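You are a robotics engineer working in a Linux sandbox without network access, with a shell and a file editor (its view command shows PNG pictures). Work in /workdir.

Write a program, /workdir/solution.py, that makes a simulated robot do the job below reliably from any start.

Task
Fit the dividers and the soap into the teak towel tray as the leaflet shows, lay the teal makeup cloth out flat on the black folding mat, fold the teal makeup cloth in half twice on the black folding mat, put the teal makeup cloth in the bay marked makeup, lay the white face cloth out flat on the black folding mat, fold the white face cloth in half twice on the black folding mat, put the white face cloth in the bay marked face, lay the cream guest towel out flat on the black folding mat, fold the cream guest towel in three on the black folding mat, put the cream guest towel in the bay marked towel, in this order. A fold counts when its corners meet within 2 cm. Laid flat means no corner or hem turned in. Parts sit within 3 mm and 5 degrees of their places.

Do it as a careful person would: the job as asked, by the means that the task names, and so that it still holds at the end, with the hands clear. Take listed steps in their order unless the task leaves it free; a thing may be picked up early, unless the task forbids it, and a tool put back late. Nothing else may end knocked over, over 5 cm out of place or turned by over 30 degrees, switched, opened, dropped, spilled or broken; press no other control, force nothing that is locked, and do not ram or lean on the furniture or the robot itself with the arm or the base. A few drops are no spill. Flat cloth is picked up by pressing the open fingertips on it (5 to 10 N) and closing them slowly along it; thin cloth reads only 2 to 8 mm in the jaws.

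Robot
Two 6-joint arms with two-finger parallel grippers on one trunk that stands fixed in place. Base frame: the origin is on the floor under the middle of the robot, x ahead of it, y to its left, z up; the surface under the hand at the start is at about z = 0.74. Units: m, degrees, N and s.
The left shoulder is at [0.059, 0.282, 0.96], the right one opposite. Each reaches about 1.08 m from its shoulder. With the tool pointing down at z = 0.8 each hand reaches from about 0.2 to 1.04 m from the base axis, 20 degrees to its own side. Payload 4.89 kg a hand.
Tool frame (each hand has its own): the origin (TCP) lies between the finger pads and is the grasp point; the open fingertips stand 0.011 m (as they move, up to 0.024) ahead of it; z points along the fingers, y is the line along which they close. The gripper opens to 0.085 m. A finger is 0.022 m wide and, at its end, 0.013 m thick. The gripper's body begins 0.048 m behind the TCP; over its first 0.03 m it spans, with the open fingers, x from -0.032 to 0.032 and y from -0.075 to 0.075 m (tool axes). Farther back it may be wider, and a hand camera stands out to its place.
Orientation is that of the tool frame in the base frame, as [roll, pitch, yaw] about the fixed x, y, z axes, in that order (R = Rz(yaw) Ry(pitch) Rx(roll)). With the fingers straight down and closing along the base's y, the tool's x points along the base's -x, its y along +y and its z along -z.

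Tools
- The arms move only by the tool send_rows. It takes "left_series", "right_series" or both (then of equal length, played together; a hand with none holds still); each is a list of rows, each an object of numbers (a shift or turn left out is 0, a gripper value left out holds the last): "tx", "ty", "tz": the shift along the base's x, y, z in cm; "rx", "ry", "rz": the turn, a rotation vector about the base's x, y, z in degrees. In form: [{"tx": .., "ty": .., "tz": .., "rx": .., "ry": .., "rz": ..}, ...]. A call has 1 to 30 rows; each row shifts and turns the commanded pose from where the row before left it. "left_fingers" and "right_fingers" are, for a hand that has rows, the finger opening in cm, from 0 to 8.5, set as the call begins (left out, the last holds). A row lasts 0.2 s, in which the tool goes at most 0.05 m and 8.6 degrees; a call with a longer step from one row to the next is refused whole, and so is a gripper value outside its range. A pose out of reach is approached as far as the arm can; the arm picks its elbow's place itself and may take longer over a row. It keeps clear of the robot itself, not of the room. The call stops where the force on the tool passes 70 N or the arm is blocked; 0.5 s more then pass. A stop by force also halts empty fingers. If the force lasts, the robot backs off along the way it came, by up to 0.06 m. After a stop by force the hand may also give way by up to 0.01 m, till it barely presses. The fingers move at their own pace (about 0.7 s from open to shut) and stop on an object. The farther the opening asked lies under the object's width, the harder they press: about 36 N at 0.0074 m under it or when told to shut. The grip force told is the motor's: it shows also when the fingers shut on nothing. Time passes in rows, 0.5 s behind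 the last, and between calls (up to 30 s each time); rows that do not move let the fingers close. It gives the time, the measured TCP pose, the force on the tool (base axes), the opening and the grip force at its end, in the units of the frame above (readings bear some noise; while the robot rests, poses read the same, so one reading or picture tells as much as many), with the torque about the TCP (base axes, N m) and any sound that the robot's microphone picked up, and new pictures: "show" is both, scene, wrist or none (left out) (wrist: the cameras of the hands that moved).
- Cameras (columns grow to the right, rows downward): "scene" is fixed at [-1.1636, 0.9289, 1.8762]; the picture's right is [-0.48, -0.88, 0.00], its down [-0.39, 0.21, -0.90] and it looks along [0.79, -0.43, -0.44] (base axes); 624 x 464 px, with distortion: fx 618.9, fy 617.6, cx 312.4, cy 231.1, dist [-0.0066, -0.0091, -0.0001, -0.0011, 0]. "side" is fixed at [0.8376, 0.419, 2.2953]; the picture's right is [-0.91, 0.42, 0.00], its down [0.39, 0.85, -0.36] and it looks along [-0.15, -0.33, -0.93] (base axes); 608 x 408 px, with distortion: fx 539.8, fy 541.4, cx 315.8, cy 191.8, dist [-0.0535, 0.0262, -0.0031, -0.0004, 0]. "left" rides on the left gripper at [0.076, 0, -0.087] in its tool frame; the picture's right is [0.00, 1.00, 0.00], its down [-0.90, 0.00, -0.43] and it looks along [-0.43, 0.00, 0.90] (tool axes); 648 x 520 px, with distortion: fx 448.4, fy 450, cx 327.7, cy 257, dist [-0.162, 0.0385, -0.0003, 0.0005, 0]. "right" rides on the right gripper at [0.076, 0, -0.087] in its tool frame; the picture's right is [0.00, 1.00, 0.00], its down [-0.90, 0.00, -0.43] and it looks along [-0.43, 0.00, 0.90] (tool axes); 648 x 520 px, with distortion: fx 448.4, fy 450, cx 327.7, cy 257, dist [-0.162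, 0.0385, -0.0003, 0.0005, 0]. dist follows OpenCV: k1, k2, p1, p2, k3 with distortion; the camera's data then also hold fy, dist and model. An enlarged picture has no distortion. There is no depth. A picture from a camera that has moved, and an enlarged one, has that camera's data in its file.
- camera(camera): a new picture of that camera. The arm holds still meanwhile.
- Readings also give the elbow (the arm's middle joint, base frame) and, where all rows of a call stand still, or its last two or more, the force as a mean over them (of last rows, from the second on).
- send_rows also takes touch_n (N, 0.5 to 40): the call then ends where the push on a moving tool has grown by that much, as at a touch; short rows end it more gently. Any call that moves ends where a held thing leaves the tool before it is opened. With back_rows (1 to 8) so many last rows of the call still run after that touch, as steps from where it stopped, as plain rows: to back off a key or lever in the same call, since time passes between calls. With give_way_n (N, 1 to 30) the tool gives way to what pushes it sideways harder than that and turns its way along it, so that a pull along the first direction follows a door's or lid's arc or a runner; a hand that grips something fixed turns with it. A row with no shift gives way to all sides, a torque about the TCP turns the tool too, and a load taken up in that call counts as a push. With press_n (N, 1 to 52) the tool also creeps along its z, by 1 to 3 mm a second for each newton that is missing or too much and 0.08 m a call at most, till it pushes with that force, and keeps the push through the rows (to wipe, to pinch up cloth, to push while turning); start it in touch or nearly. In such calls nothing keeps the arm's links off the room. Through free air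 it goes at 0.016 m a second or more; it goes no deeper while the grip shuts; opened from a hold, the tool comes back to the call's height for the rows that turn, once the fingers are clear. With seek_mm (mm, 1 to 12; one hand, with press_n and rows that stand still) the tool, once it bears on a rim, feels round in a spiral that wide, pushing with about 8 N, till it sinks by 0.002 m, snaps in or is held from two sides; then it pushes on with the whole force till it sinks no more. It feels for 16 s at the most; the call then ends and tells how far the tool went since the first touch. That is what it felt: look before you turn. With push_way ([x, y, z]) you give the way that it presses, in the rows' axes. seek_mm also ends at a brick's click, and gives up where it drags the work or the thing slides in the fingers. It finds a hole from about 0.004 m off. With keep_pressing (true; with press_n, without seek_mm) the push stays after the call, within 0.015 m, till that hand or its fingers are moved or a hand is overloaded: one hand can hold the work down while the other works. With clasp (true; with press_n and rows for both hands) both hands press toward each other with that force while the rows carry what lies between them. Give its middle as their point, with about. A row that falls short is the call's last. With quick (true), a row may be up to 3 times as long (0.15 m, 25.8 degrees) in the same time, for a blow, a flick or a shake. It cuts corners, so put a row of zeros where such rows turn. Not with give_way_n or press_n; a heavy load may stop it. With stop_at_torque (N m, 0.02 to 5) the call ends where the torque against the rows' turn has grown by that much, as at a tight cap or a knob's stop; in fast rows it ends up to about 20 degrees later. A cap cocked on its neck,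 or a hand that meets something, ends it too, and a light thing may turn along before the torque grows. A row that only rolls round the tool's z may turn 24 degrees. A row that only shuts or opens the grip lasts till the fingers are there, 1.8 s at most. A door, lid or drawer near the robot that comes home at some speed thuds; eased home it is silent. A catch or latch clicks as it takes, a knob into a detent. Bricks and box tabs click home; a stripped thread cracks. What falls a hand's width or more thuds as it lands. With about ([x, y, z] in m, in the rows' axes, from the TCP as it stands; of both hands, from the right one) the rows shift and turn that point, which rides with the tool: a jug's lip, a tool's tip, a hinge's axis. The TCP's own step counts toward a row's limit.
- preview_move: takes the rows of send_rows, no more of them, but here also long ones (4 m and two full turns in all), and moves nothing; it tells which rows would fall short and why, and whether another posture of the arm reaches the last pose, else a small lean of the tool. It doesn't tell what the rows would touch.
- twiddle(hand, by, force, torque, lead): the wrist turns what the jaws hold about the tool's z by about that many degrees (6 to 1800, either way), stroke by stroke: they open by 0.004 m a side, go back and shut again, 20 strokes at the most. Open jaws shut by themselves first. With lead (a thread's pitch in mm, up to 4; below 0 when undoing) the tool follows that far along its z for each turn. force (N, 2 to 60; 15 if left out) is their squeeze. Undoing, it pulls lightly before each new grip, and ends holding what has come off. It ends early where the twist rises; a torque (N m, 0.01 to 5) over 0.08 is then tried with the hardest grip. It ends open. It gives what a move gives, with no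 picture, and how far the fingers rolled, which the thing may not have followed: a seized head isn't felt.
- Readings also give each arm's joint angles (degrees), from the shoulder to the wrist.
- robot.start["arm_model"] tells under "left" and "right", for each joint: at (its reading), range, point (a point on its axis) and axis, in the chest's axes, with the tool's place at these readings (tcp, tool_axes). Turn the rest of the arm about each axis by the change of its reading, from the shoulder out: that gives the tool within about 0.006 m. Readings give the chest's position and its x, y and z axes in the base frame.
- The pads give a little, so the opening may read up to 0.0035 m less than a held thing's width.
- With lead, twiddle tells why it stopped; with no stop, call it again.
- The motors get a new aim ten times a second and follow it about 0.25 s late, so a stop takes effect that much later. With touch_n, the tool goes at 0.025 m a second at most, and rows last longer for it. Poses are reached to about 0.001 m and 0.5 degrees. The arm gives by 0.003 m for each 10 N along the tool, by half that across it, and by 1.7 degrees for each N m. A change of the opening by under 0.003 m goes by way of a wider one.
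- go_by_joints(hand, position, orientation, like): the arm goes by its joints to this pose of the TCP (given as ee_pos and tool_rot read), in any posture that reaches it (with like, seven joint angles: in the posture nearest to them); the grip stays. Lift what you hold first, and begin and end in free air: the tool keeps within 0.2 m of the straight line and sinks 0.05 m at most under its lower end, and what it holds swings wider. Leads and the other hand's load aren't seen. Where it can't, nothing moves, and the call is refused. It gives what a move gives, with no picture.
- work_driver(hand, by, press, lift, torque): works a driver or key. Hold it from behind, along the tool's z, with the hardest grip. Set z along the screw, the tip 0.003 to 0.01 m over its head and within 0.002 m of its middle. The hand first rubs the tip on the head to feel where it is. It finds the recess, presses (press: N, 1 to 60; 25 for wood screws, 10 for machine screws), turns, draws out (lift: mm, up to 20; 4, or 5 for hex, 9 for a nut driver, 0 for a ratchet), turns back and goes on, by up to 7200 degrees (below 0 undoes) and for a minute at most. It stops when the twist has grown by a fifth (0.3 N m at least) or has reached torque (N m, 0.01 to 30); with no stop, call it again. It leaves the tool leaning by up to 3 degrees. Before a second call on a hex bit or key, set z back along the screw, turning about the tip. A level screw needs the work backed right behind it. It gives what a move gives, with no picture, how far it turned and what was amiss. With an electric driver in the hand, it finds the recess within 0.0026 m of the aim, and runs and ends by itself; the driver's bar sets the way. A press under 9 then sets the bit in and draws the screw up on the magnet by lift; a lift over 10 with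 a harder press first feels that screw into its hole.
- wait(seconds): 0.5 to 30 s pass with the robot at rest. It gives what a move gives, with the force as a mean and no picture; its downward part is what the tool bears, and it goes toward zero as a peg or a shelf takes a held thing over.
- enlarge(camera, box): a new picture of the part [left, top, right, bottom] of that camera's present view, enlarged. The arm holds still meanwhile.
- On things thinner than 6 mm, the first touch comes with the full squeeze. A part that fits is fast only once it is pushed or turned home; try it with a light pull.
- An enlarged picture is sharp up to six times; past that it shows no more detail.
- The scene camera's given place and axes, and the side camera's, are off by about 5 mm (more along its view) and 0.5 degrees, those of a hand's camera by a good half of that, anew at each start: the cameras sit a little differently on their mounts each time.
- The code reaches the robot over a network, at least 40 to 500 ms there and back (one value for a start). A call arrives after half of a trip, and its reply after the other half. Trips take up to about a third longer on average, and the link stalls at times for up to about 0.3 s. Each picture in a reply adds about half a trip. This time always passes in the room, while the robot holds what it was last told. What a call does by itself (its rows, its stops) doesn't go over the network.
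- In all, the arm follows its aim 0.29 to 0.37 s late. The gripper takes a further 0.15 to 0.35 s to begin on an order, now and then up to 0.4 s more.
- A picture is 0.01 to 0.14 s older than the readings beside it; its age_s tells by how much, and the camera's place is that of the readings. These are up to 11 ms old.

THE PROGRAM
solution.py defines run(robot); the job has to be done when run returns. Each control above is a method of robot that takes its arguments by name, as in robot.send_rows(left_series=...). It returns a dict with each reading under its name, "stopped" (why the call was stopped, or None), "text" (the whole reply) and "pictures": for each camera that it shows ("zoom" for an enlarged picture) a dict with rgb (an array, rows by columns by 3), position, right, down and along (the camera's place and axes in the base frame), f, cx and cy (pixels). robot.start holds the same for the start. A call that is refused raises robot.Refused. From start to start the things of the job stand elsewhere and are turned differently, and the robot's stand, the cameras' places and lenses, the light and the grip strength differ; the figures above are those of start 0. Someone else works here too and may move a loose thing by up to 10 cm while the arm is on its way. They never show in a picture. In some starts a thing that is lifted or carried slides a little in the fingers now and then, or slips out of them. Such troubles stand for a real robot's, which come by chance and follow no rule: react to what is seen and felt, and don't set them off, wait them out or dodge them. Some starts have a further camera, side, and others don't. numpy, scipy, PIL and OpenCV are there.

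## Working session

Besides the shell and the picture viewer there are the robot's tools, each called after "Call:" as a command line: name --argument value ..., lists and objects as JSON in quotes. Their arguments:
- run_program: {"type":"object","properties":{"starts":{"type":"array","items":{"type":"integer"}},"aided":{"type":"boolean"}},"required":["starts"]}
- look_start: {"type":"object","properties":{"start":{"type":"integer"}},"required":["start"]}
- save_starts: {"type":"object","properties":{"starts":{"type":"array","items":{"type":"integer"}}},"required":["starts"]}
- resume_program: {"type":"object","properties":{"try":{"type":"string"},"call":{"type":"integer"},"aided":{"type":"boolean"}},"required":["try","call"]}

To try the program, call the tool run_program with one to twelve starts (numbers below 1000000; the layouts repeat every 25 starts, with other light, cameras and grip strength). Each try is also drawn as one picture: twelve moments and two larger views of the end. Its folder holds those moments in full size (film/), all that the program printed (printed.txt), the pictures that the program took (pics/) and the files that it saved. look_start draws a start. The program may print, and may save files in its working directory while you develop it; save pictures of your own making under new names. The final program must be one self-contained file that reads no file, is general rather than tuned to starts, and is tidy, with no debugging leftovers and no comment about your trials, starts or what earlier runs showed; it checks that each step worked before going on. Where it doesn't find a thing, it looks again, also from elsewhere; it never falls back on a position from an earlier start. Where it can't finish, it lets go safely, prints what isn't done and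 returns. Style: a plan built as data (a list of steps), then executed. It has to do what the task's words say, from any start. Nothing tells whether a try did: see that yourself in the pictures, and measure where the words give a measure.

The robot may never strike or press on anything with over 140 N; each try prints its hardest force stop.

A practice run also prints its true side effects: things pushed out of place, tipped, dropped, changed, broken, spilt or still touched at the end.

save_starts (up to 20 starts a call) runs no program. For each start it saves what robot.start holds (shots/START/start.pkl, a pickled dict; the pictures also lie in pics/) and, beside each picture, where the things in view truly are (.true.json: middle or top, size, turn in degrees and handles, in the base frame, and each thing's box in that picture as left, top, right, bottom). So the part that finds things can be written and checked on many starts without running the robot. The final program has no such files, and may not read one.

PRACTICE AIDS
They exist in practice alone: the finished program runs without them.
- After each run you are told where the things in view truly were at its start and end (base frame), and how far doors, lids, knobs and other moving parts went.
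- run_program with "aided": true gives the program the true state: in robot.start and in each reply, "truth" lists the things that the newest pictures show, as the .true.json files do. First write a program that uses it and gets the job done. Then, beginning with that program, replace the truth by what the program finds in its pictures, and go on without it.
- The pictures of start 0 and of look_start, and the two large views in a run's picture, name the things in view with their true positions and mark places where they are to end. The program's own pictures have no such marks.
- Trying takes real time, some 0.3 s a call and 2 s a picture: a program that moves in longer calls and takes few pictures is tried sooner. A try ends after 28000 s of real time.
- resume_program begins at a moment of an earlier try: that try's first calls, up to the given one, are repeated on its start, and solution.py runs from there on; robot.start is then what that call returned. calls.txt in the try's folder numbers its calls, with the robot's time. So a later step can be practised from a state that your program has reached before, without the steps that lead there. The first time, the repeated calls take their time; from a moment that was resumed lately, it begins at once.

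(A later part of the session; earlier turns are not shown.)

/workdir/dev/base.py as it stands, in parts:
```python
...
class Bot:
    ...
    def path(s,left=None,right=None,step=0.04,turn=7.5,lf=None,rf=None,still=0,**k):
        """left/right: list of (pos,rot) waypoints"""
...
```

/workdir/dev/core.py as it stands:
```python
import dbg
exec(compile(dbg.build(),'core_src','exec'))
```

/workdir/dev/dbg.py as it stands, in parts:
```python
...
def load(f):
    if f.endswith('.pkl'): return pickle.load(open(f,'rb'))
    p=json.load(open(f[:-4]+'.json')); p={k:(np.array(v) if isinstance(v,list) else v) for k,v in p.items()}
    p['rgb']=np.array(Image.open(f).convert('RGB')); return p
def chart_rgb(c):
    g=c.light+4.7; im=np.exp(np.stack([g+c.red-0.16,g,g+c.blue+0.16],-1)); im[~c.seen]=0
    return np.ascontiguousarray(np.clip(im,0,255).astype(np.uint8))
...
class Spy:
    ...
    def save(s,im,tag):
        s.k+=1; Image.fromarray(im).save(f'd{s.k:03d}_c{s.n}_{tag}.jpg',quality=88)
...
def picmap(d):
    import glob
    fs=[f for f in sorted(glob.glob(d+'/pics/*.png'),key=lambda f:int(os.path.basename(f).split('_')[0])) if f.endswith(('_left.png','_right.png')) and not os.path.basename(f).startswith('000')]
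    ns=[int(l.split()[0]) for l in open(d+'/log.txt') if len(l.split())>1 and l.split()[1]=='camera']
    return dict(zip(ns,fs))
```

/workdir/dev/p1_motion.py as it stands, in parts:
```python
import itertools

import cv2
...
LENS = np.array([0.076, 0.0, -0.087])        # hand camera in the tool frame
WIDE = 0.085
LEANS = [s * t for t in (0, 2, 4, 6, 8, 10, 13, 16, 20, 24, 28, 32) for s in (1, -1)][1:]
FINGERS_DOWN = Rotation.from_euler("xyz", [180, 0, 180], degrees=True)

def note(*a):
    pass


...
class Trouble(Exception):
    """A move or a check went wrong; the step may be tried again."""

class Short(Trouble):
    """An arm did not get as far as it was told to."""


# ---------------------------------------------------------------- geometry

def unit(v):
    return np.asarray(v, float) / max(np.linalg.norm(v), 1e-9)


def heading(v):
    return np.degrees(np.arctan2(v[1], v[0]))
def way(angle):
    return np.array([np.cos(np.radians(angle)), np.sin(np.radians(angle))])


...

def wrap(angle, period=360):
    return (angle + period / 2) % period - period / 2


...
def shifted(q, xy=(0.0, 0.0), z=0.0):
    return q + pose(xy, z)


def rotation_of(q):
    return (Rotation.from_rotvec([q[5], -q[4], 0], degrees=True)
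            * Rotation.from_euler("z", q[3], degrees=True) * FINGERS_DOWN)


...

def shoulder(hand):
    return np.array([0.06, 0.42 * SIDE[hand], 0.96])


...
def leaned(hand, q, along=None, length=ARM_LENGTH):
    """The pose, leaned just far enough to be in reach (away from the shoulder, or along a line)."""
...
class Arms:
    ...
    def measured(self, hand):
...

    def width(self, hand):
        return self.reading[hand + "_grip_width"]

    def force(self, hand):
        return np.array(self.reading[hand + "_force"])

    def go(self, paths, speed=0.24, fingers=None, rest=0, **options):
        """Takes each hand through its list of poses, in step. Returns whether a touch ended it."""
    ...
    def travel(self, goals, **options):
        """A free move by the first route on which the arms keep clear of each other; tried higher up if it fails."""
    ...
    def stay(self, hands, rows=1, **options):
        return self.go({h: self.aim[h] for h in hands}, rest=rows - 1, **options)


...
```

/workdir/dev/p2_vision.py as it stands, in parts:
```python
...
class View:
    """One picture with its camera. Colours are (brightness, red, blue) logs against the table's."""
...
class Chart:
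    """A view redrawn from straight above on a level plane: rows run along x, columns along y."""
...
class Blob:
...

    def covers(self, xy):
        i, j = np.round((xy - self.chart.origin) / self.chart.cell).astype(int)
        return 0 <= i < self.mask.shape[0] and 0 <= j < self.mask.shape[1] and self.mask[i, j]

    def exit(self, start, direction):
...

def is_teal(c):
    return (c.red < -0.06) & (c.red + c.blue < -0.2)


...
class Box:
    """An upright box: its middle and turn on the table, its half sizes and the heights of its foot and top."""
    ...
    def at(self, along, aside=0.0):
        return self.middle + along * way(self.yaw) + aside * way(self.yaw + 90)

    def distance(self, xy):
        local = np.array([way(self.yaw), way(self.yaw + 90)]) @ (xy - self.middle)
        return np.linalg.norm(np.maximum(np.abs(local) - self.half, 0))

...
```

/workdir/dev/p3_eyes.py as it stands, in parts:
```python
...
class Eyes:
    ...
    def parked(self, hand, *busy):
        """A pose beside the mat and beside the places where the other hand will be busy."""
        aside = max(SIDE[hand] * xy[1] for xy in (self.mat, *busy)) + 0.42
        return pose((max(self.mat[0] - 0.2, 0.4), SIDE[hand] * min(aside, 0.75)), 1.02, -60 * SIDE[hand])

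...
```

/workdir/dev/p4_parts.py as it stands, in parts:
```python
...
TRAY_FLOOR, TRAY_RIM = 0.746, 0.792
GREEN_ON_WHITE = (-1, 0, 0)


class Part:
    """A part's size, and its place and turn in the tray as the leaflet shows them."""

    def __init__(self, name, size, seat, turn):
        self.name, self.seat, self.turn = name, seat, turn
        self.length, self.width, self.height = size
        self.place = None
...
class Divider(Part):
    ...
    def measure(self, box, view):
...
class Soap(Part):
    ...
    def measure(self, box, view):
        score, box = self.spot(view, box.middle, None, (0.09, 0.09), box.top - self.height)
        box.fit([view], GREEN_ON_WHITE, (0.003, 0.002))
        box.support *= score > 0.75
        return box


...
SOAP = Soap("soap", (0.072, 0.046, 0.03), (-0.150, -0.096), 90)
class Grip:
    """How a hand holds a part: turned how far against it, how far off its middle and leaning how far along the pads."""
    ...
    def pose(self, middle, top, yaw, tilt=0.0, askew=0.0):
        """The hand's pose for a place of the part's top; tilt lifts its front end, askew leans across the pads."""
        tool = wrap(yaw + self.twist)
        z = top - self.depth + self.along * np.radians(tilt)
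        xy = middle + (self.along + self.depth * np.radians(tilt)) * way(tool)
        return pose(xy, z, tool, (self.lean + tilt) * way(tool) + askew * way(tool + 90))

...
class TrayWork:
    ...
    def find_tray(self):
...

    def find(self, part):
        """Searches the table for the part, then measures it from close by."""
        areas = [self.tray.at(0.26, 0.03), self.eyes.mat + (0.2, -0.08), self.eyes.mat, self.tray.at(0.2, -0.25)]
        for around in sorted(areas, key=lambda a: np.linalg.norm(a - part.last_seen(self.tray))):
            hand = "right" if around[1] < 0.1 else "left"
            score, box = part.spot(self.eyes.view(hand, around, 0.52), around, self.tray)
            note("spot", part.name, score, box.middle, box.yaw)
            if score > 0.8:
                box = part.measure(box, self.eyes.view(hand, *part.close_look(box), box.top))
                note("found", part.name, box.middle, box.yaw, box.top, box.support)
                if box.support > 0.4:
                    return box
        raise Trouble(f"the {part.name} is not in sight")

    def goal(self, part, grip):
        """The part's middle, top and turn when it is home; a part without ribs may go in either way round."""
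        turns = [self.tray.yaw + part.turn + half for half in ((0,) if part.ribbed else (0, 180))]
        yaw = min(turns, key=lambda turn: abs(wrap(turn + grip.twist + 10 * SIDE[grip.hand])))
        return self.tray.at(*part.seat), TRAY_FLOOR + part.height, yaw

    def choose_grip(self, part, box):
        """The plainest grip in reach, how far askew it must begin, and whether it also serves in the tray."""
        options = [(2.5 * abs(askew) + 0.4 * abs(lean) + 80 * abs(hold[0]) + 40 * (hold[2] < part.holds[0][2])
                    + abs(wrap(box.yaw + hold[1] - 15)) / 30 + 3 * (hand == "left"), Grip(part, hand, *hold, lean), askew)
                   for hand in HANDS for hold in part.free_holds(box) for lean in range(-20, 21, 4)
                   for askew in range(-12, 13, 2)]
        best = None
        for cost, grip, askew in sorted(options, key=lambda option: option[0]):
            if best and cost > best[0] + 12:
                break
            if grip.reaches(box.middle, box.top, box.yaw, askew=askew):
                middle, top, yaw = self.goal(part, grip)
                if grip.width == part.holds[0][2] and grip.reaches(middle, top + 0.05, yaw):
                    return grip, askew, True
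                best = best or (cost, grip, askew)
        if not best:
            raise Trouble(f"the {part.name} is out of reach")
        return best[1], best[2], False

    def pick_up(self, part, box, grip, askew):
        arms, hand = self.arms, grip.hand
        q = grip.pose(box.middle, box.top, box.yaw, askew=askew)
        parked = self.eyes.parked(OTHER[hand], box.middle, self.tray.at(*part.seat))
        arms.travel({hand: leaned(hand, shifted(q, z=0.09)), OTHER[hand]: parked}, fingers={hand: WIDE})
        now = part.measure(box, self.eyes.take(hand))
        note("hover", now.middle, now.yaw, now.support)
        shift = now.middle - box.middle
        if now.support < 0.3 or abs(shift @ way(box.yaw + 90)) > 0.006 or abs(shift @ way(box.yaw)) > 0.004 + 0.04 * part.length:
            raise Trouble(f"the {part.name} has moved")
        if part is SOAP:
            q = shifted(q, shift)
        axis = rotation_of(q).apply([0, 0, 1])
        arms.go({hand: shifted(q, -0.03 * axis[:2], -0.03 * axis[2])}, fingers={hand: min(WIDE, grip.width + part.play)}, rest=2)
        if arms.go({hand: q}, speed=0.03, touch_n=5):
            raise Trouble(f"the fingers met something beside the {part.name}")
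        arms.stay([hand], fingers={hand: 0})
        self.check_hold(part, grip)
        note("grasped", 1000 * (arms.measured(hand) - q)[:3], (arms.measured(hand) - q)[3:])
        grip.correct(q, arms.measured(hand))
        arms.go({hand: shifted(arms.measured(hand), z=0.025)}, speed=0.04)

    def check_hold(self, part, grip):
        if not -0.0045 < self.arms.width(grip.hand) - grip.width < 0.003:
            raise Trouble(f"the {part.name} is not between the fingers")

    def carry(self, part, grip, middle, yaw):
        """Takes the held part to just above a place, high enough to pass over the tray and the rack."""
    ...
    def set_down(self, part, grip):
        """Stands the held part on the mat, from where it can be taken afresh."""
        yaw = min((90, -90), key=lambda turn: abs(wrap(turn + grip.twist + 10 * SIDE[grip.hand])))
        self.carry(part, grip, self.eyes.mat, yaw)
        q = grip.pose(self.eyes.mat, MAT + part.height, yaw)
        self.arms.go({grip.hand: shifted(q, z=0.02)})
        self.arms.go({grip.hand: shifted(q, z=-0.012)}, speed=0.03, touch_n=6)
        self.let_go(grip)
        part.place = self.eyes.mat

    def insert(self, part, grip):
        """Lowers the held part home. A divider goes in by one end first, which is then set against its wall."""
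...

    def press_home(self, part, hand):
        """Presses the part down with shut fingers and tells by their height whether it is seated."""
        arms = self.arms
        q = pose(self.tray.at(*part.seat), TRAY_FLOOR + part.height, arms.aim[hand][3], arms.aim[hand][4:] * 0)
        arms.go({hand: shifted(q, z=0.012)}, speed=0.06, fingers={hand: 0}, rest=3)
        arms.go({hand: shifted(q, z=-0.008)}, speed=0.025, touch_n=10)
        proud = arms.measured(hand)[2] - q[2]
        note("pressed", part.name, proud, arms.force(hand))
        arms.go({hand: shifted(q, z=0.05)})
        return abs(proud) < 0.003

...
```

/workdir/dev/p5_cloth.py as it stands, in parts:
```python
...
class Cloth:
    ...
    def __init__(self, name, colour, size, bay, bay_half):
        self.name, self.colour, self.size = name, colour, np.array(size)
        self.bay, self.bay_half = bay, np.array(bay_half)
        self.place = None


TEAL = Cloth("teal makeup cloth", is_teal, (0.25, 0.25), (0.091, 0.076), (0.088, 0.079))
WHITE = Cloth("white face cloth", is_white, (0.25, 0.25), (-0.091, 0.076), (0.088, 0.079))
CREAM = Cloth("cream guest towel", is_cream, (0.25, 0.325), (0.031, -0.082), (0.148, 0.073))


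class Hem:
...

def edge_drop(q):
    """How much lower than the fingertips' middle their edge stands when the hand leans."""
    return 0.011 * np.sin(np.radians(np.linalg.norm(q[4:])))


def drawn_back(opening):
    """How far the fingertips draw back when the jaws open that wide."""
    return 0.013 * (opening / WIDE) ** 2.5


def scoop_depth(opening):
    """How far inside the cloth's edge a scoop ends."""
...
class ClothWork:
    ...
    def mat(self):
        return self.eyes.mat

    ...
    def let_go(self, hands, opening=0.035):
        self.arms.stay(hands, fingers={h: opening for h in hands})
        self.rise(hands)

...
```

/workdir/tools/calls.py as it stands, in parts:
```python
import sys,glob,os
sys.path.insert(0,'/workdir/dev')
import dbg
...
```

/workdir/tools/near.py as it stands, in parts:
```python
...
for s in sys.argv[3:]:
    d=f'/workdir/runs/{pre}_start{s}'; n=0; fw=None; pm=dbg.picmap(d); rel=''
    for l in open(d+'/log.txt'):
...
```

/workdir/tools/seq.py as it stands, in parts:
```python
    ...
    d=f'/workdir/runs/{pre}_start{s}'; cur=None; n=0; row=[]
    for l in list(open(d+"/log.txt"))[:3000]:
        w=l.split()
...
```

View /workdir/v/a.png

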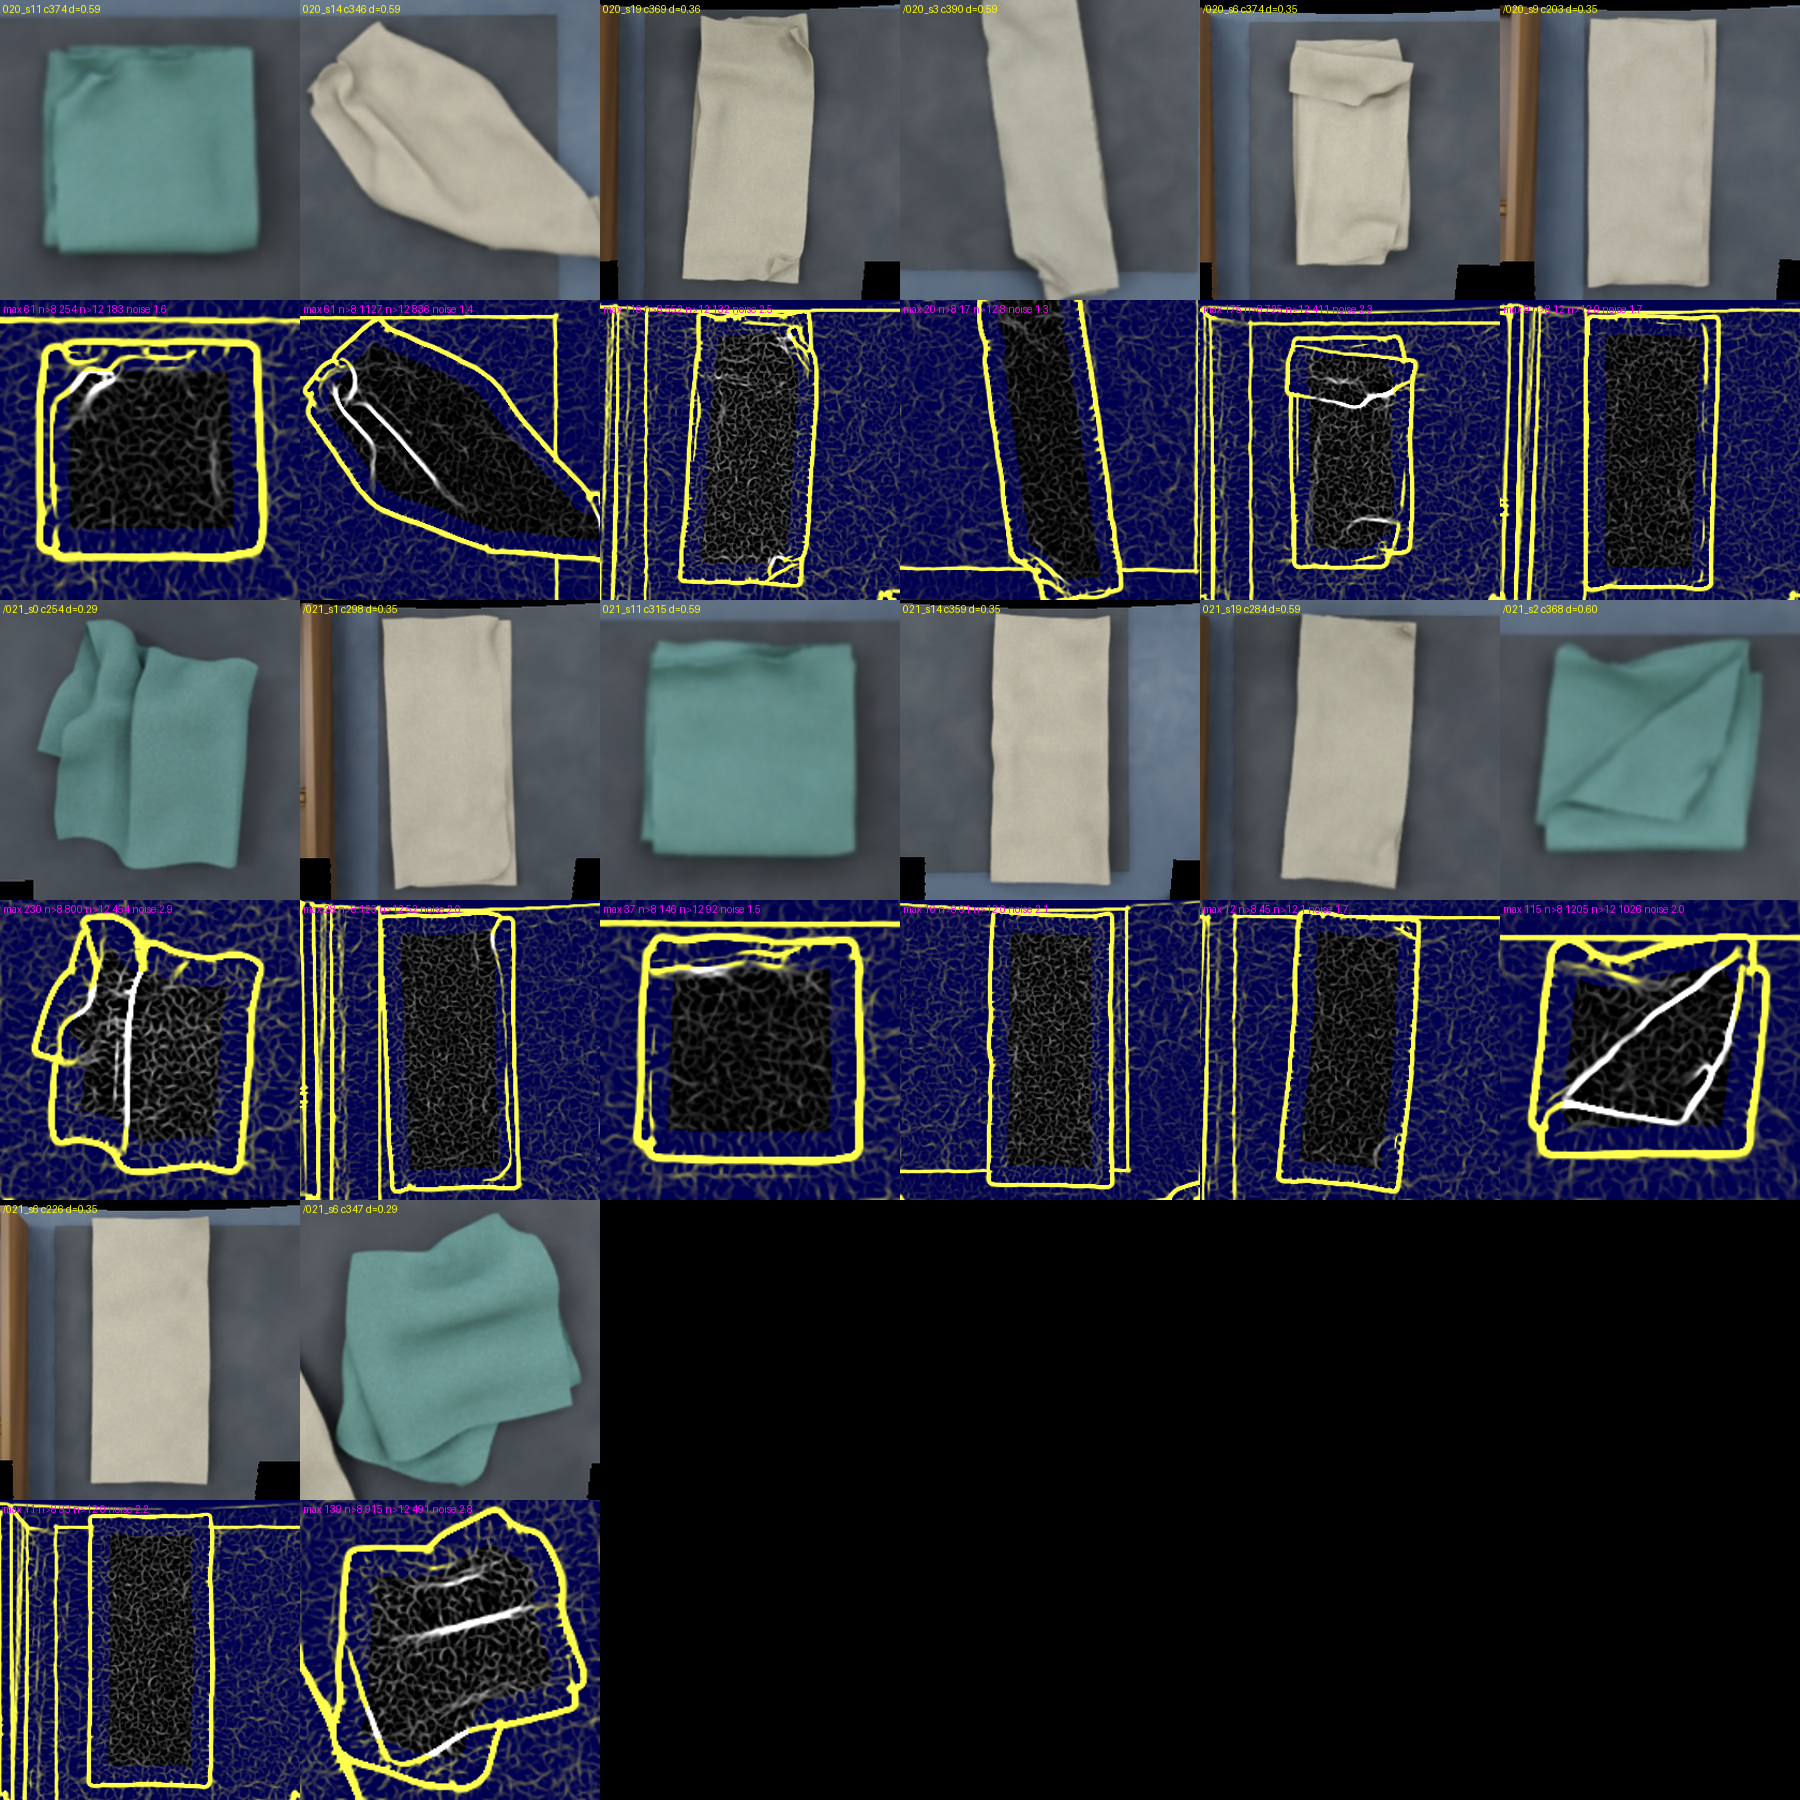

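```bash
cd /workdir; cat > /tmp/st.py <<'E'
import sys,re,numpy as np,glob,collections
R=collections.defaultdict(list)
num=lambda s:[float(x) for x in re.findall(r'-?\d+\.?\d*(?:e-?\d+)?',s)]
for d in sorted(glob.glob('/workdir/runs/021_*')):
    prev=0
    for l in list(open(d+'/log.txt'))[:1500]:
        if l.startswith('# spread'): fw=num(re.search(r"\} \[([^\]]*)\]",l).group(1)); tag=re.search(r"'tag': '?([\w.]+)",l).group(1)
        if l.startswith('# STATE'):
            v=num(l); 
            if l.split()[2]=='whole' and v[0]>0.86 and abs(fw[0])>0.9:
                b=np.array(v[11:15]); de=np.array(v[7:11]); lead=[0,3] if fw[0]>0 else [1,2]; tail=[1,2] if fw[0]>0 else [0,3]
                R[tag].append((v[0],b[lead].max(),b[tail].max(),de.max(),prev))
            prev=v[0]
for k,v in R.items():
    v=np.array(v); print(k,len(v),'median',np.median(v,0).round(2),'area>.935',(v[:,0]>.935).mean().round(2),'lead<8',(v[:,1]<8).mean().round(2),'tail<8',(v[:,2]<8).mean().round(2),'ok',((v[:,0]>.935)&(v[:,1:4].max(1)<9)).mean().round(2),((v[:,0]>.935)&(v[:,1:4].max(1)<12)).mean().round(2))
E
python /tmp/st.py
cat > /tmp/bay.py <<'E'
import sys,re,numpy as np,glob,os
sys.path.insert(0,'/workdir/dev')
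import core,dbg
from core import *
from PIL import Image,ImageDraw
items=[]
for d in sorted(glob.glob('/workdir/runs/0[12][701]_*')):
    fs=sorted(glob.glob(d+'/d*_bay.jpg'))
    if not fs: continue
    L=list(open(d+'/log.txt'))[:2500]
    pm={int(os.path.basename(f).split('_')[0]):f for f in glob.glob(d+'/pics/*_right.png')}
    for f in fs:
        c=int(os.path.basename(f).split('_')[1][1:]); n=0
        for l in L:
            w=l.split()
            if w and w[0].isdigit(): n=int(w[0])
            elif l.startswith('# CLOTH'): cur=w[2]
            elif l.startswith('# tray'): tr=[float(x) for x in re.findall(r'-?[\d.]+(?:e-?\d+)?',l)[1:4]]
            if n==c: break
        if c in pm: items.append((pm[c],d[-11:].replace('start','s')+f' c{c}',cur,tr))
import pickle; pickle.dump(items,open('/tmp/bays.pkl','wb')); print(len(items))
S=300;C=6; W=Image.new('RGB',(S*C,2*S*((len(items)+C-1)//C)))
for i,(f,t,cur,tr) in enumerate(items[:18]):
    p=dbg.load(f); v=View(p); cl={'teal':TEAL,'white':WHITE,'cream':CREAM}[cur]; B=Box(tr[:2],tr[2],TRAY_HALF,0,0)
    h=0.11 if cur!='cream' else 0.17; c=Chart(v,B.at(*cl.bay),(h,h),0.752,0.001)
    inn=c.box(B.at(*cl.bay),(0.02,0.02)); wall=c.box(B.at(*cl.bay),cl.bay_half+0.01)&~c.box(B.at(*cl.bay),cl.bay_half-0.006)&c.seen
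    print(t,cur,[np.median(a[inn]).round(2) for a in (c.light,c.red,c.blue)],'wood q',[np.quantile(a[wall],(0.05,0.5,0.95)).round(2).tolist() for a in (c.light,c.red,c.blue)])
    g=c.light.astype(np.float32); s=1.2
    xx,yy,xy=(ndimage.gaussian_filter(g,s,order=o) for o in ((2,0),(0,2),(1,1))); r=((xx+yy)/2+np.hypot((xx-yy)/2,xy))*s*s
    im=Image.fromarray(dbg.chart_rgb(c)).resize((S,S),Image.LANCZOS); ImageDraw.Draw(im).text((3,3),t,fill=(255,255,0)); W.paste(im,(i%C*S,2*(i//C)*S))
    R=np.stack([np.clip(r/0.03*255,0,255),255*(r>0.02),90*cl.colour(c)],-1).astype(np.uint8); W.paste(Image.fromarray(R).resize((S,S)),(i%C*S,(2*(i//C)+1)*S))
W.save('/workdir/v/a.png'); print(W.size)
E
python /tmp/bay.py | sed 's/np.float[0-9]*//g'
```

```text
par36 30 median [ 0.94  6.02 11.6  10.11  0.81] area>.935 0.5 lead<8 0.53 tail<8 0.33 ok 0.13 0.27
par24 30 median [0.94 4.18 7.35 9.63 0.84] area>.935 0.53 lead<8 0.77 tail<8 0.57 ok 0.2 0.37
0Traceback (most recent call last):
    fh = fp.fileno()
         ^^^^^^^^^
AttributeError: '_idat' object has no attribute 'fileno'

During handling of the above exception, another exception occurred:

Traceback (most recent call last):
  File "/tmp/bay.py", line 32, in <module>
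    W.save('/workdir/v/a.png'); print(W.size)
    ~~~~~~^^^^^^^^^^^^^^^^^^^^
ValueError: cannot write empty image
```

View /workdir/v/a.png

```bash
cd /workdir; python - <<'E'
s=open('/tmp/bay.py').read()
s=s.replace("""pm={int(os.path.basename(f).split('_')[0]):f for f in glob.glob(d+'/pics/*_right.png')}""","""pm={int(os.path.basename(f).split('_')[0])-1:f for f in glob.glob(d+'/pics/*_right.png')}""")
open('/tmp/bay.py','w').write(s)
E
ls runs/021_start14/d*_bay.jpg; ls runs/021_start14/pics/*.png | xargs -n1 basename | tr '\n' ' ' | tail -c 700; echo; python /tmp/bay.py 2>&1| sed 's/np.float[0-9]*//g' | tail -20
```

```text
runs/021_start14/d027_c383_bay.jpg
ht.png 196_right.png 198_right.png 201_right.png 206_right.png 208_right.png 210_right.png 213_right.png 215_right.png 220_left.png 222_right.png 234_right.png 245_right.png 257_right.png 270_right.png 280_right.png 291_right.png 293_right.png 303_right.png 314_right.png 325_right.png 336_right.png 348_right.png 360_right.png 381_right.png 392_right.png 394_right.png 397_right.png 408_right.png 410_right.png 412_right.png 415_right.png 423_zoom.png 425_zoom.png 426_right.png 429_zoom.png 433_right.png 434_zoom.png 437_left.png 439_left.png 449_right.png 462_right.png 475_right.png 487_right.png 504_right.png 515_right.png 525_right.png 538_right.png 548_right.png 559_right.png 571_right.png 
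    save_handler(self, fp, filename)
    ~~~~~~~~~~~~^^^^^^^^^^^^^^^^^^^^
    ImageFile._save(
    ~~~~~~~~~~~~~~~^
        single_im,
        ^^^^^^^^^^
        cast(IO[bytes], _idat(fp, chunk)),
        ^^^^^^^^^^^^^^^^^^^^^^^^^^^^^^^^^^
        [ImageFile._Tile("zip", (0, 0) + single_im.size, 0, rawmode)],
        ^^^^^^^^^^^^^^^^^^^^^^^^^^^^^^^^^^^^^^^^^^^^^^^^^^^^^^^^^^^^^^
    )
    ^
    _encode_tile(im, fp, tile, bufsize, None, exc)
    ~~~~~~~~~~~~^^^^^^^^^^^^^^^^^^^^^^^^^^^^^^^^^^
    encoder.setimage(im.im, extents)
    ~~~~~~~~~~~~~~~~^^^^^^^^^^^^^^^^
ValueError: cannot write empty image
```

```bash
cd /workdir; python - <<'E'
s=open('/tmp/bay.py').read()
s=s.replace("""pm={int(os.path.basename(f).split('_')[0])-1:f for f in glob.glob(d+'/pics/*_right.png')}""","""pm=dbg.picmap(d)""")
open('/tmp/bay.py','w').write(s)
E
python /tmp/bay.py 2>&1| sed 's/np.float[0-9]*//g; s/\(\.[0-9][0-9]\)[0-9]*/\1/g' | tail -20; rm -rf runs/021_start3/pics/[0-9][0-9][0-9][0-9]*_* runs/021_start15/pics/[0-9][0-9][0-9][0-9]*_*
```

```text
6
020_s19 c393 cream [(0.34), (0.18), (-0.24)] wood q [[-1.25, -0.77, -0.44], [0.42, 0.52, 0.63], [-1.04, -0.69, -0.42]]
/020_s9 c227 cream [(0.42), (0.17), (-0.24)] wood q [[-1.29, -0.65, -0.09], [0.33, 0.46, 0.58], [-0.89, -0.57, -0.33]]
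/021_s1 c322 cream [(0.36), (0.17), (-0.24)] wood q [[-1.24, -0.72, -0.16], [0.31, 0.46, 0.57], [-0.9, -0.57, -0.27]]
021_s14 c383 cream [(0.42), (0.18), (-0.24)] wood q [[-1.23, -0.76, -0.31], [0.35, 0.48, 0.57], [-0.92, -0.59, -0.32]]
021_s19 c308 cream [(0.39), (0.17), (-0.24)] wood q [[-1.25, -0.72, -0.39], [0.41, 0.51, 0.62], [-0.99, -0.66, -0.42]]
/021_s3 c358 cream [(0.37), (0.16), (-0.24)] wood q [[-1.15, -0.73, -0.45], [0.41, 0.5, 0.59], [-0.96, -0.66, -0.42]]
(1800, 600)
```

View /workdir/v/a.png

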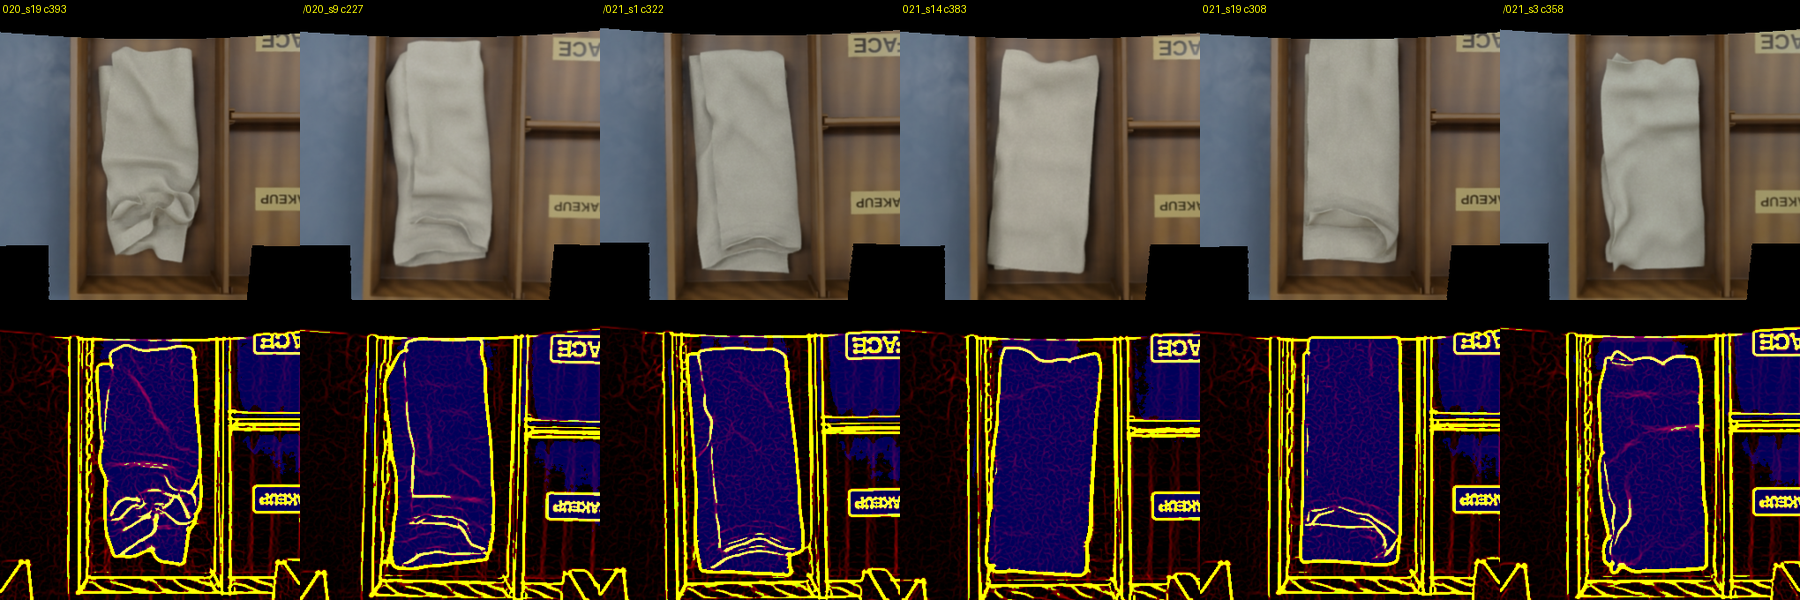

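```bash
cd /workdir; cp dev/p5_cloth.py dev/old_p5e.txt; cp dev/p4_parts.py dev/old_p4e.txt; cp solution.py dev/driver021.txt
python - <<'E'
import re
def sub(f,a,b,n=1):
    s=open(f).read(); assert s.count(a)>=1,(f,a); open(f,'w').write(s.replace(a,b) if n==0 else s.replace(a,b,n))
f='dev/p1_motion.py'
sub(f,'import itertools\n','''"""Fits the dividers and the soap into the towel tray, then lays flat, folds and puts away three cloths.

Everything is found with the hand cameras. The plan is a list of steps; each step checks its own result,
and one that fails is tried again, for a cloth from laying it flat."""

import itertools
from collections import Counter, namedtuple
''')
sub(f,'''class Short(Trouble):
    """An arm did not get as far as it was told to."""
''','''class Short(Trouble):
    """An arm did not get as far as it was told to."""


class Undone(Trouble):
    """A cloth has lost its shape and has to be laid flat again."""


class OutOfTime(Exception):
    """The job has taken so long that no further try is begun."""
''')
sub(f,'''WIDE = 0.085
''','''WIDE = 0.085
TIME_LIMIT = 4000                            # s
''')
sub(f,'''    def width(self, hand):''','''    def check_time(self):
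        if self.reading["time_s"] > TIME_LIMIT:
            raise OutOfTime("the job has taken too long")

    def width(self, hand):''')
sub(f,'''    def force(self, hand):
        return np.array(self.reading[hand + "_force"])

''','')
sub(f,'''def wrap(angle''','''def millimetres(lengths):
    return ", ".join(f"{1000 * length:.0f}" for length in lengths) + " mm"


def wrap(angle''')
f='dev/p2_vision.py'
sub(f,'''    def covers(self, xy):
        i, j = np.round((xy - self.chart.origin) / self.chart.cell).astype(int)
        return 0 <= i < self.mask.shape[0] and 0 <= j < self.mask.shape[1] and self.mask[i, j]
''','''    def depths(self):
        """How far inside the outline each cell of the chart lies."""
        return ndimage.distance_transform_edt(self.mask) * self.chart.cell

    def deepest_edge(self):
        """How far inside the outline the edge of an upper layer shows, as a thin dark line."""
        xx, yy, xy = (ndimage.gaussian_filter(self.chart.light, 1.2, order=o) for o in ((2, 0), (0, 2), (1, 1)))
        dark = (xx + yy) / 2 + np.hypot((xx - yy) / 2, xy)
        lines, count = ndimage.label((dark > 0.014) & self.mask, np.ones((3, 3)))
        sizes = np.bincount(lines.ravel())
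        return self.depths()[(lines > 0) & (sizes[lines] > 30)].max(initial=0)
''')
sub(f,'lines, count = ndimage.label((dark > 0.014) & self.mask, np.ones((3, 3)))','lines = ndimage.label((dark > 0.014) & self.mask, np.ones((3, 3)))[0]')
sub(f,'''def is_teal(c):''','''def is_tray(c):
    """The tray's wood, also where it gleams, and its labels."""
    return (c.red > 0.26) | (c.blue < -0.42) | ((c.red > 0.2) & (c.light < 0))


def is_teal(c):''')

f='dev/p4_parts.py'
sub(f,'''GREEN_ON_WHITE = (-1, 0, 0)
''','''GREEN_ON_WHITE = (-1, 0, 0)
WHITE_ON_WOOD = (0, 0.4, 0.6)
POCKET_HALF = np.array([0.029, 0.056])

# The walls of the fitted tray, each as its middle and half sizes in the tray's axes.
WALLS = [((0.183, 0), (0.004, 0.163)), ((-0.183, 0), (0.004, 0.163)), ((0, 0.159), (0.187, 0.004)),
         ((0, -0.159), (0.187, 0.004)), ((0, -0.006), (0.18, 0.003)), ((0, 0.076), (0.003, 0.08)),
         ((-0.119, -0.082), (0.003, 0.075))]
''')
sub(f,'''        self.place = None

    def last_seen(self, tray):
        return tray.at(*self.usual) if self.place is None else self.place

    def free_holds(self, box):
        return self.holds
''','''        self.place = None
        self.may_be_in = False
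        self.blocked = Counter()

    def last_seen(self, tray):
        return tray.at(*self.usual) if self.place is None else self.place
''')
sub(f,'''    def find(self, part):
        """Searches the table for the part, then measures it from close by."""
        areas = [self.tray.at(0.26, 0.03), self.eyes.mat + (0.2, -0.08), self.eyes.mat, self.tray.at(0.2, -0.25)]
''','''    def wall_gap(self, xy):
        return min(Box(self.tray.at(*middle), self.tray.yaw, half, 0, 0).distance(xy) for middle, half in WALLS)

    def find(self, part):
        """Searches the table for the part, then measures it from close by."""
        areas = [self.tray.at(0.26, 0.03), self.eyes.mat + (0.2, -0.08), self.eyes.mat, self.tray.middle,
                 self.tray.at(0.2, -0.25), self.eyes.mat + (0.15, 0.3)]
''')
sub(f,'''                if box.support > 0.4:
                    return box
''','''                if box.support > 0.4:
                    part.place = box.middle
                    return box
''')
sub(f,'''    def choose_grip(self, part, box):
        """The plainest grip in reach, how far askew it must begin, and whether it also serves in the tray."""
        options = [(2.5 * abs(askew) + 0.4 * abs(lean) + 80 * abs(hold[0]) + 40 * (hold[2] < part.holds[0][2])
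                    + abs(wrap(box.yaw + hold[1] - 15)) / 30 + 3 * (hand == "left"), Grip(part, hand, *hold, lean), askew)
                   for hand in HANDS for hold in part.free_holds(box) for lean in range(-20, 21, 4)
                   for askew in range(-12, 13, 2)]
''','''    def free_holds(self, part, box):
        """The holds for which the open fingers come down clear of the tray's walls."""
        def free(along, twist, width):
            fingers = Box(box.middle + along * way(box.yaw + twist), box.yaw + twist, (0, 0), 0, 0)
            return min(self.wall_gap(fingers.at(edge, side * ((width + part.play) / 2 + depth)))
                       for edge in (-0.011, 0, 0.011) for side in (1, -1) for depth in (0, 0.007, 0.014)) > 0.004

        return [hold for hold in part.holds if free(*hold)]

    def choose_grip(self, part, box):
        """The plainest grip in reach, how far askew it must begin, and whether it also serves in the tray."""
        options = [(2.5 * abs(askew) + 0.4 * abs(lean) + 80 * abs(hold[0]) + 40 * (hold[2] < part.holds[0][2])
                    + 70 * part.blocked[hold[2]] + abs(wrap(box.yaw + hold[1] - 15)) / 30 + 3 * (hand == "left"),
                    Grip(part, hand, *hold, lean), askew)
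                   for hand in HANDS for hold in self.free_holds(part, box) for lean in range(-20, 21, 4)
                   for askew in range(-12, 13, 2)]
''')
sub(f,'''        if arms.go({hand: q}, speed=0.03, touch_n=5):
            raise Trouble(f"the fingers met something beside the {part.name}")
''','''        if arms.go({hand: q}, speed=0.03, touch_n=5):
            part.blocked[grip.width] += 1
            raise Trouble(f"the fingers met something beside the {part.name}")
''')
sub(f,'''        part.place = self.eyes.mat
''','''        part.place, part.may_be_in = self.eyes.mat, False
        part.blocked.clear()
''')
s=open(f).read()
s=s[:s.index('    def press_home')]+'''    def press_on(self, part, along):
        """Presses on the divider's seat with shut fingers; returns how far above its seated top they are stopped."""
        arms, hand = self.arms, "right"
        xy = self.tray.at(*part.seat) + along * way(self.tray.yaw + part.turn)
        q = leaned(hand, pose(xy, TRAY_FLOOR + part.height, self.tray.yaw))
        q[2] += edge_drop(q)
        arms.travel({hand: leaned(hand, shifted(q, z=0.05)), "left": self.eyes.parked("left", xy)}, fingers={hand: 0})
        arms.go({hand: shifted(q, z=-0.008)}, speed=0.025, touch_n=10)
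        proud = arms.measured(hand)[2] - q[2]
        note("pressed", part.name, along, proud, q[4:])
        arms.go({hand: leaned(hand, shifted(q, z=0.05))})
        return proud

    def seat_divider(self, part):
        """Presses the divider down near both ends and tells whether it is seated. One that is stuck is taken out."""
        for _ in range(2):
            proud = np.array([self.press_on(part, end * 0.3 * part.length) for end in (1, -1)])
            if np.abs(proud).max() < 0.003 or proud.min() < -0.005:
                return proud.min() > -0.003
        yaw, top = self.tray.yaw + part.turn, TRAY_FLOOR + part.height + proud.mean()
        box = Box(self.tray.at(*part.seat), yaw, (part.length / 2, part.width / 2), top - part.height, top)
        grip = Grip(part, "right", *part.holds[0], 0)
        self.grasp(part, grip, leaned("right", grip.pose(box.middle, top, yaw), way(yaw)))
        self.set_down(part, grip)
        return False

    def slide_soap(self, box, shift, turn=0.0):
        """Shifts and turns the soap under two fingertips."""
        arms, hand = self.arms, "right"
        q = leaned(hand, pose(box.middle, box.top - drawn_back(0.035), wrap(box.yaw + 90, 180)))
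        arms.travel({hand: shifted(q, z=0.04)}, fingers={hand: 0.035})
        arms.go({hand: shifted(q, z=0.004 + edge_drop(q))}, speed=0.08)
        arms.stay([hand], 4, press_n=5)
        arms.go({hand: arms.aim[hand] + pose(shift, 0, turn)}, speed=0.012, rest=1, press_n=5)
        arms.go({hand: shifted(arms.aim[hand], z=0.04)}, speed=0.1)

    def soap_in_pocket(self):
        """The soap as one picture shows it with the tray's corner, or None if it is not in its pocket."""
        view = self.eyes.view("right", self.tray.at(*SOAP.seat) + (0.01, 0), 0.27, 0, TRAY_RIM)
        self.tray.fit([view], WOOD_ON_BLUE)
        seat, top = self.tray.at(*SOAP.seat), TRAY_FLOOR + SOAP.height
        band = SOAP.measure(Box(seat, 0, (0, 0), top, top), view)
        if band.support > 0.4 and Box(seat, self.tray.yaw, POCKET_HALF - (0.017, 0.03), 0, 0).distance(band.middle) == 0:
            body = Box(band.middle, band.yaw, (SOAP.length / 2, SOAP.width / 2), top - 0.003, top - 0.003)
            body.fit([view], WHITE_ON_WOOD, (0.004, 0.003))
            return Box(body.middle if body.support > 0.6 else band.middle, band.yaw, body.half, TRAY_FLOOR, top)

    def seat_soap(self):
        """Slides the soap to the middle of its pocket and tells whether it lies there."""
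        for allowed in (0.0013, 0.0013, 0.0016, 0.002, 0.0025):
            box = self.soap_in_pocket()
            if box is None:
                return False
            miss, turn = box.middle - self.tray.at(*SOAP.seat), wrap(box.yaw - self.tray.yaw - SOAP.turn, 180)
            note("pocket", 1000 * miss, turn)
            if np.linalg.norm(miss) < allowed and abs(turn) < 3:
                return True
            self.slide_soap(box, -miss, -turn)
        raise Trouble("the soap won't lie in the middle of its pocket")

    def seat(self, part):
        return self.seat_soap() if part is SOAP else self.seat_divider(part)

    def take(self, part):
        """Ends holding the part in a grip that serves in the tray, if need be by way of the mat."""
        for _ in range(5):
            box = self.find(part)
            if part is SOAP and not self.free_holds(part, box):
                self.slide_soap(box, max((0.025 * way(a) for a in range(0, 360, 15)), key=lambda s: self.wall_gap(box.middle + s)))
                continue
            grip, askew, direct = self.choose_grip(part, box)
            note("grip", grip.hand, grip.along, grip.twist, grip.lean, askew, direct)
            self.pick_up(part, box, grip, askew)
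            if direct:
                return grip
            self.set_down(part, grip)
        raise Trouble(f"no grip on the {part.name} will serve in the tray")

    def fit(self, part):
        self.find_tray()
        if part.may_be_in and self.seat(part):
            return
        grip = self.take(part)
        part.may_be_in = True
        try:
            middle, _, yaw = self.goal(part, grip)
            self.carry(part, grip, middle, yaw)
            self.insert(part, grip)
        except Trouble:
            self.check_hold(part, grip)
            self.set_down(part, grip)
            raise
        self.let_go(grip)
        if not self.seat(part):
            raise Trouble(f"the {part.name} is not in its place")
'''
a=s.index('        if part is SOAP:\n            q = shifted(q, shift)'); b=s.index('        axis = rotation_of(q)',a)
s=s[:a]+'''        self.grasp(part, grip, shifted(q, shift) if part is SOAP else q)

    def grasp(self, part, grip, q):
        arms, hand = self.arms, grip.hand
'''+s[b:]
open(f,'w').write(s)
f='dev/p1_motion.py'
sub(f,'''def shoulder(hand):''','''def edge_drop(q):
    """How much lower than the fingertips' middle their edge stands when the hand leans."""
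    return 0.011 * np.sin(np.radians(np.linalg.norm(q[4:])))


def drawn_back(opening):
    """How far the fingertips draw back when the jaws open that wide."""
    return 0.013 * (opening / WIDE) ** 2.5


def shoulder(hand):''')
E
grep -n "pressed\|t=.*touch_n': 10" runs/021_start0/log.txt runs/021_start1/log.txt | head; grep -n -B4 -A1 "# pressed" runs/021_start1/log.txt | cut -c1-160 | head -16
```

```text
runs/021_start0/log.txt:56:39 t=66.3 (1) 4 {'touch_n': 10} R [0.6383,-0.4566,0.8157] [-180,0,-180] F[-0.1,0.2,1.2] w0.0001 g25.9 TOUCH
runs/021_start0/log.txt:57:# pressed long divider -0.00029985378378705185 [-0.1  0.2  1.2]
runs/021_start0/log.txt:89:61 t=100.9 (1) 4 {'touch_n': 10} R [0.6374,-0.3741,0.8156] [180,0,-90] F[1.0,0.5,2.4] w0.0001 g29.2 TOUCH
runs/021_start0/log.txt:90:# pressed short divider -0.0003999634459189716 [1.  0.5 2.4]
runs/021_start1/log.txt:55:39 t=65.5 (2) 5 {'touch_n': 10} R [0.6889,-0.1078,0.8156] [180,0,180] F[-0.1,-0.7,0.7] w0.0002 g24.8 TOUCH
runs/021_start1/log.txt:56:# pressed long divider -0.0003995247997296003 [-0.1 -0.7  0.7]
runs/021_start1/log.txt:92:63 t=103.0 (1) 5 {'touch_n': 10} R [0.6881,-0.0247,0.8157] [-180,0,-90] F[0.2,-0.6,1.9] w0.0001 g28.6 TOUCH
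runs/021_start1/log.txt:93:# pressed short divider -0.0002998172299286672 [ 0.2 -0.6  1.9]
52-36 t=59.9 (1) 1 {'right_fingers': 1.44} R [0.6205,-0.1078,0.7895] [-180,20,180] F[0.3,0.2,-0.3] w0.014 g0.1 
53-37 t=61.2 (1) 3  R [0.6184,-0.1055,0.8236] [-180,20,180] F[-0.3,-1.1,0.2] w0.014 g0.1 
54-38 t=63.7 (1) 9 {'right_fingers': 0} R [0.6897,-0.1076,0.829] [-180,0,-180] F[0.2,-0.8,-0.9] w0.0002 g27.8 
55-39 t=65.5 (2) 5 {'touch_n': 10} R [0.6889,-0.1078,0.8156] [180,0,180] F[-0.1,-0.7,0.7] w0.0002 g24.8 TOUCH
56:# pressed long divider -0.0003995247997296003 [-0.1 -0.7  0.7]
57-40 t=66.6 (1) 2  R [0.6883,-0.107,0.8661] [-180,0,180] F[0.4,-0.1,0.0] w0.0002 g27.8 
--
89-60 t=98.0 (1) 1 {'right_fingers': 1.44} R [0.6872,-0.0326,0.7896] [180,20,-90] F[-0.1,-0.7,0.3] w0.0141 g0.1 
90-61 t=99.2 (1) 3  R [0.6871,-0.0325,0.8257] [-180,20,-90] F[-0.2,1.2,0.2] w0.0141 g0.1 
91-62 t=101.2 (1) 6 {'right_fingers': 0} R [0.6871,-0.0254,0.8281] [-180,0,-90] F[0.0,0.3,-0.9] w0.0001 g28.0 
92-63 t=103.0 (1) 5 {'touch_n': 10} R [0.6881,-0.0247,0.8157] [-180,0,-90] F[0.2,-0.6,1.9] w0.0001 g28.6 TOUCH
93:# pressed short divider -0.0002998172299286672 [ 0.2 -0.6  1.9]
94-64 t=104.1 (1) 2  R [0.6869,-0.0253,0.8653] [180,0,-90] F[0.1,0.1,0.2] w0.0001 g27.7 
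```

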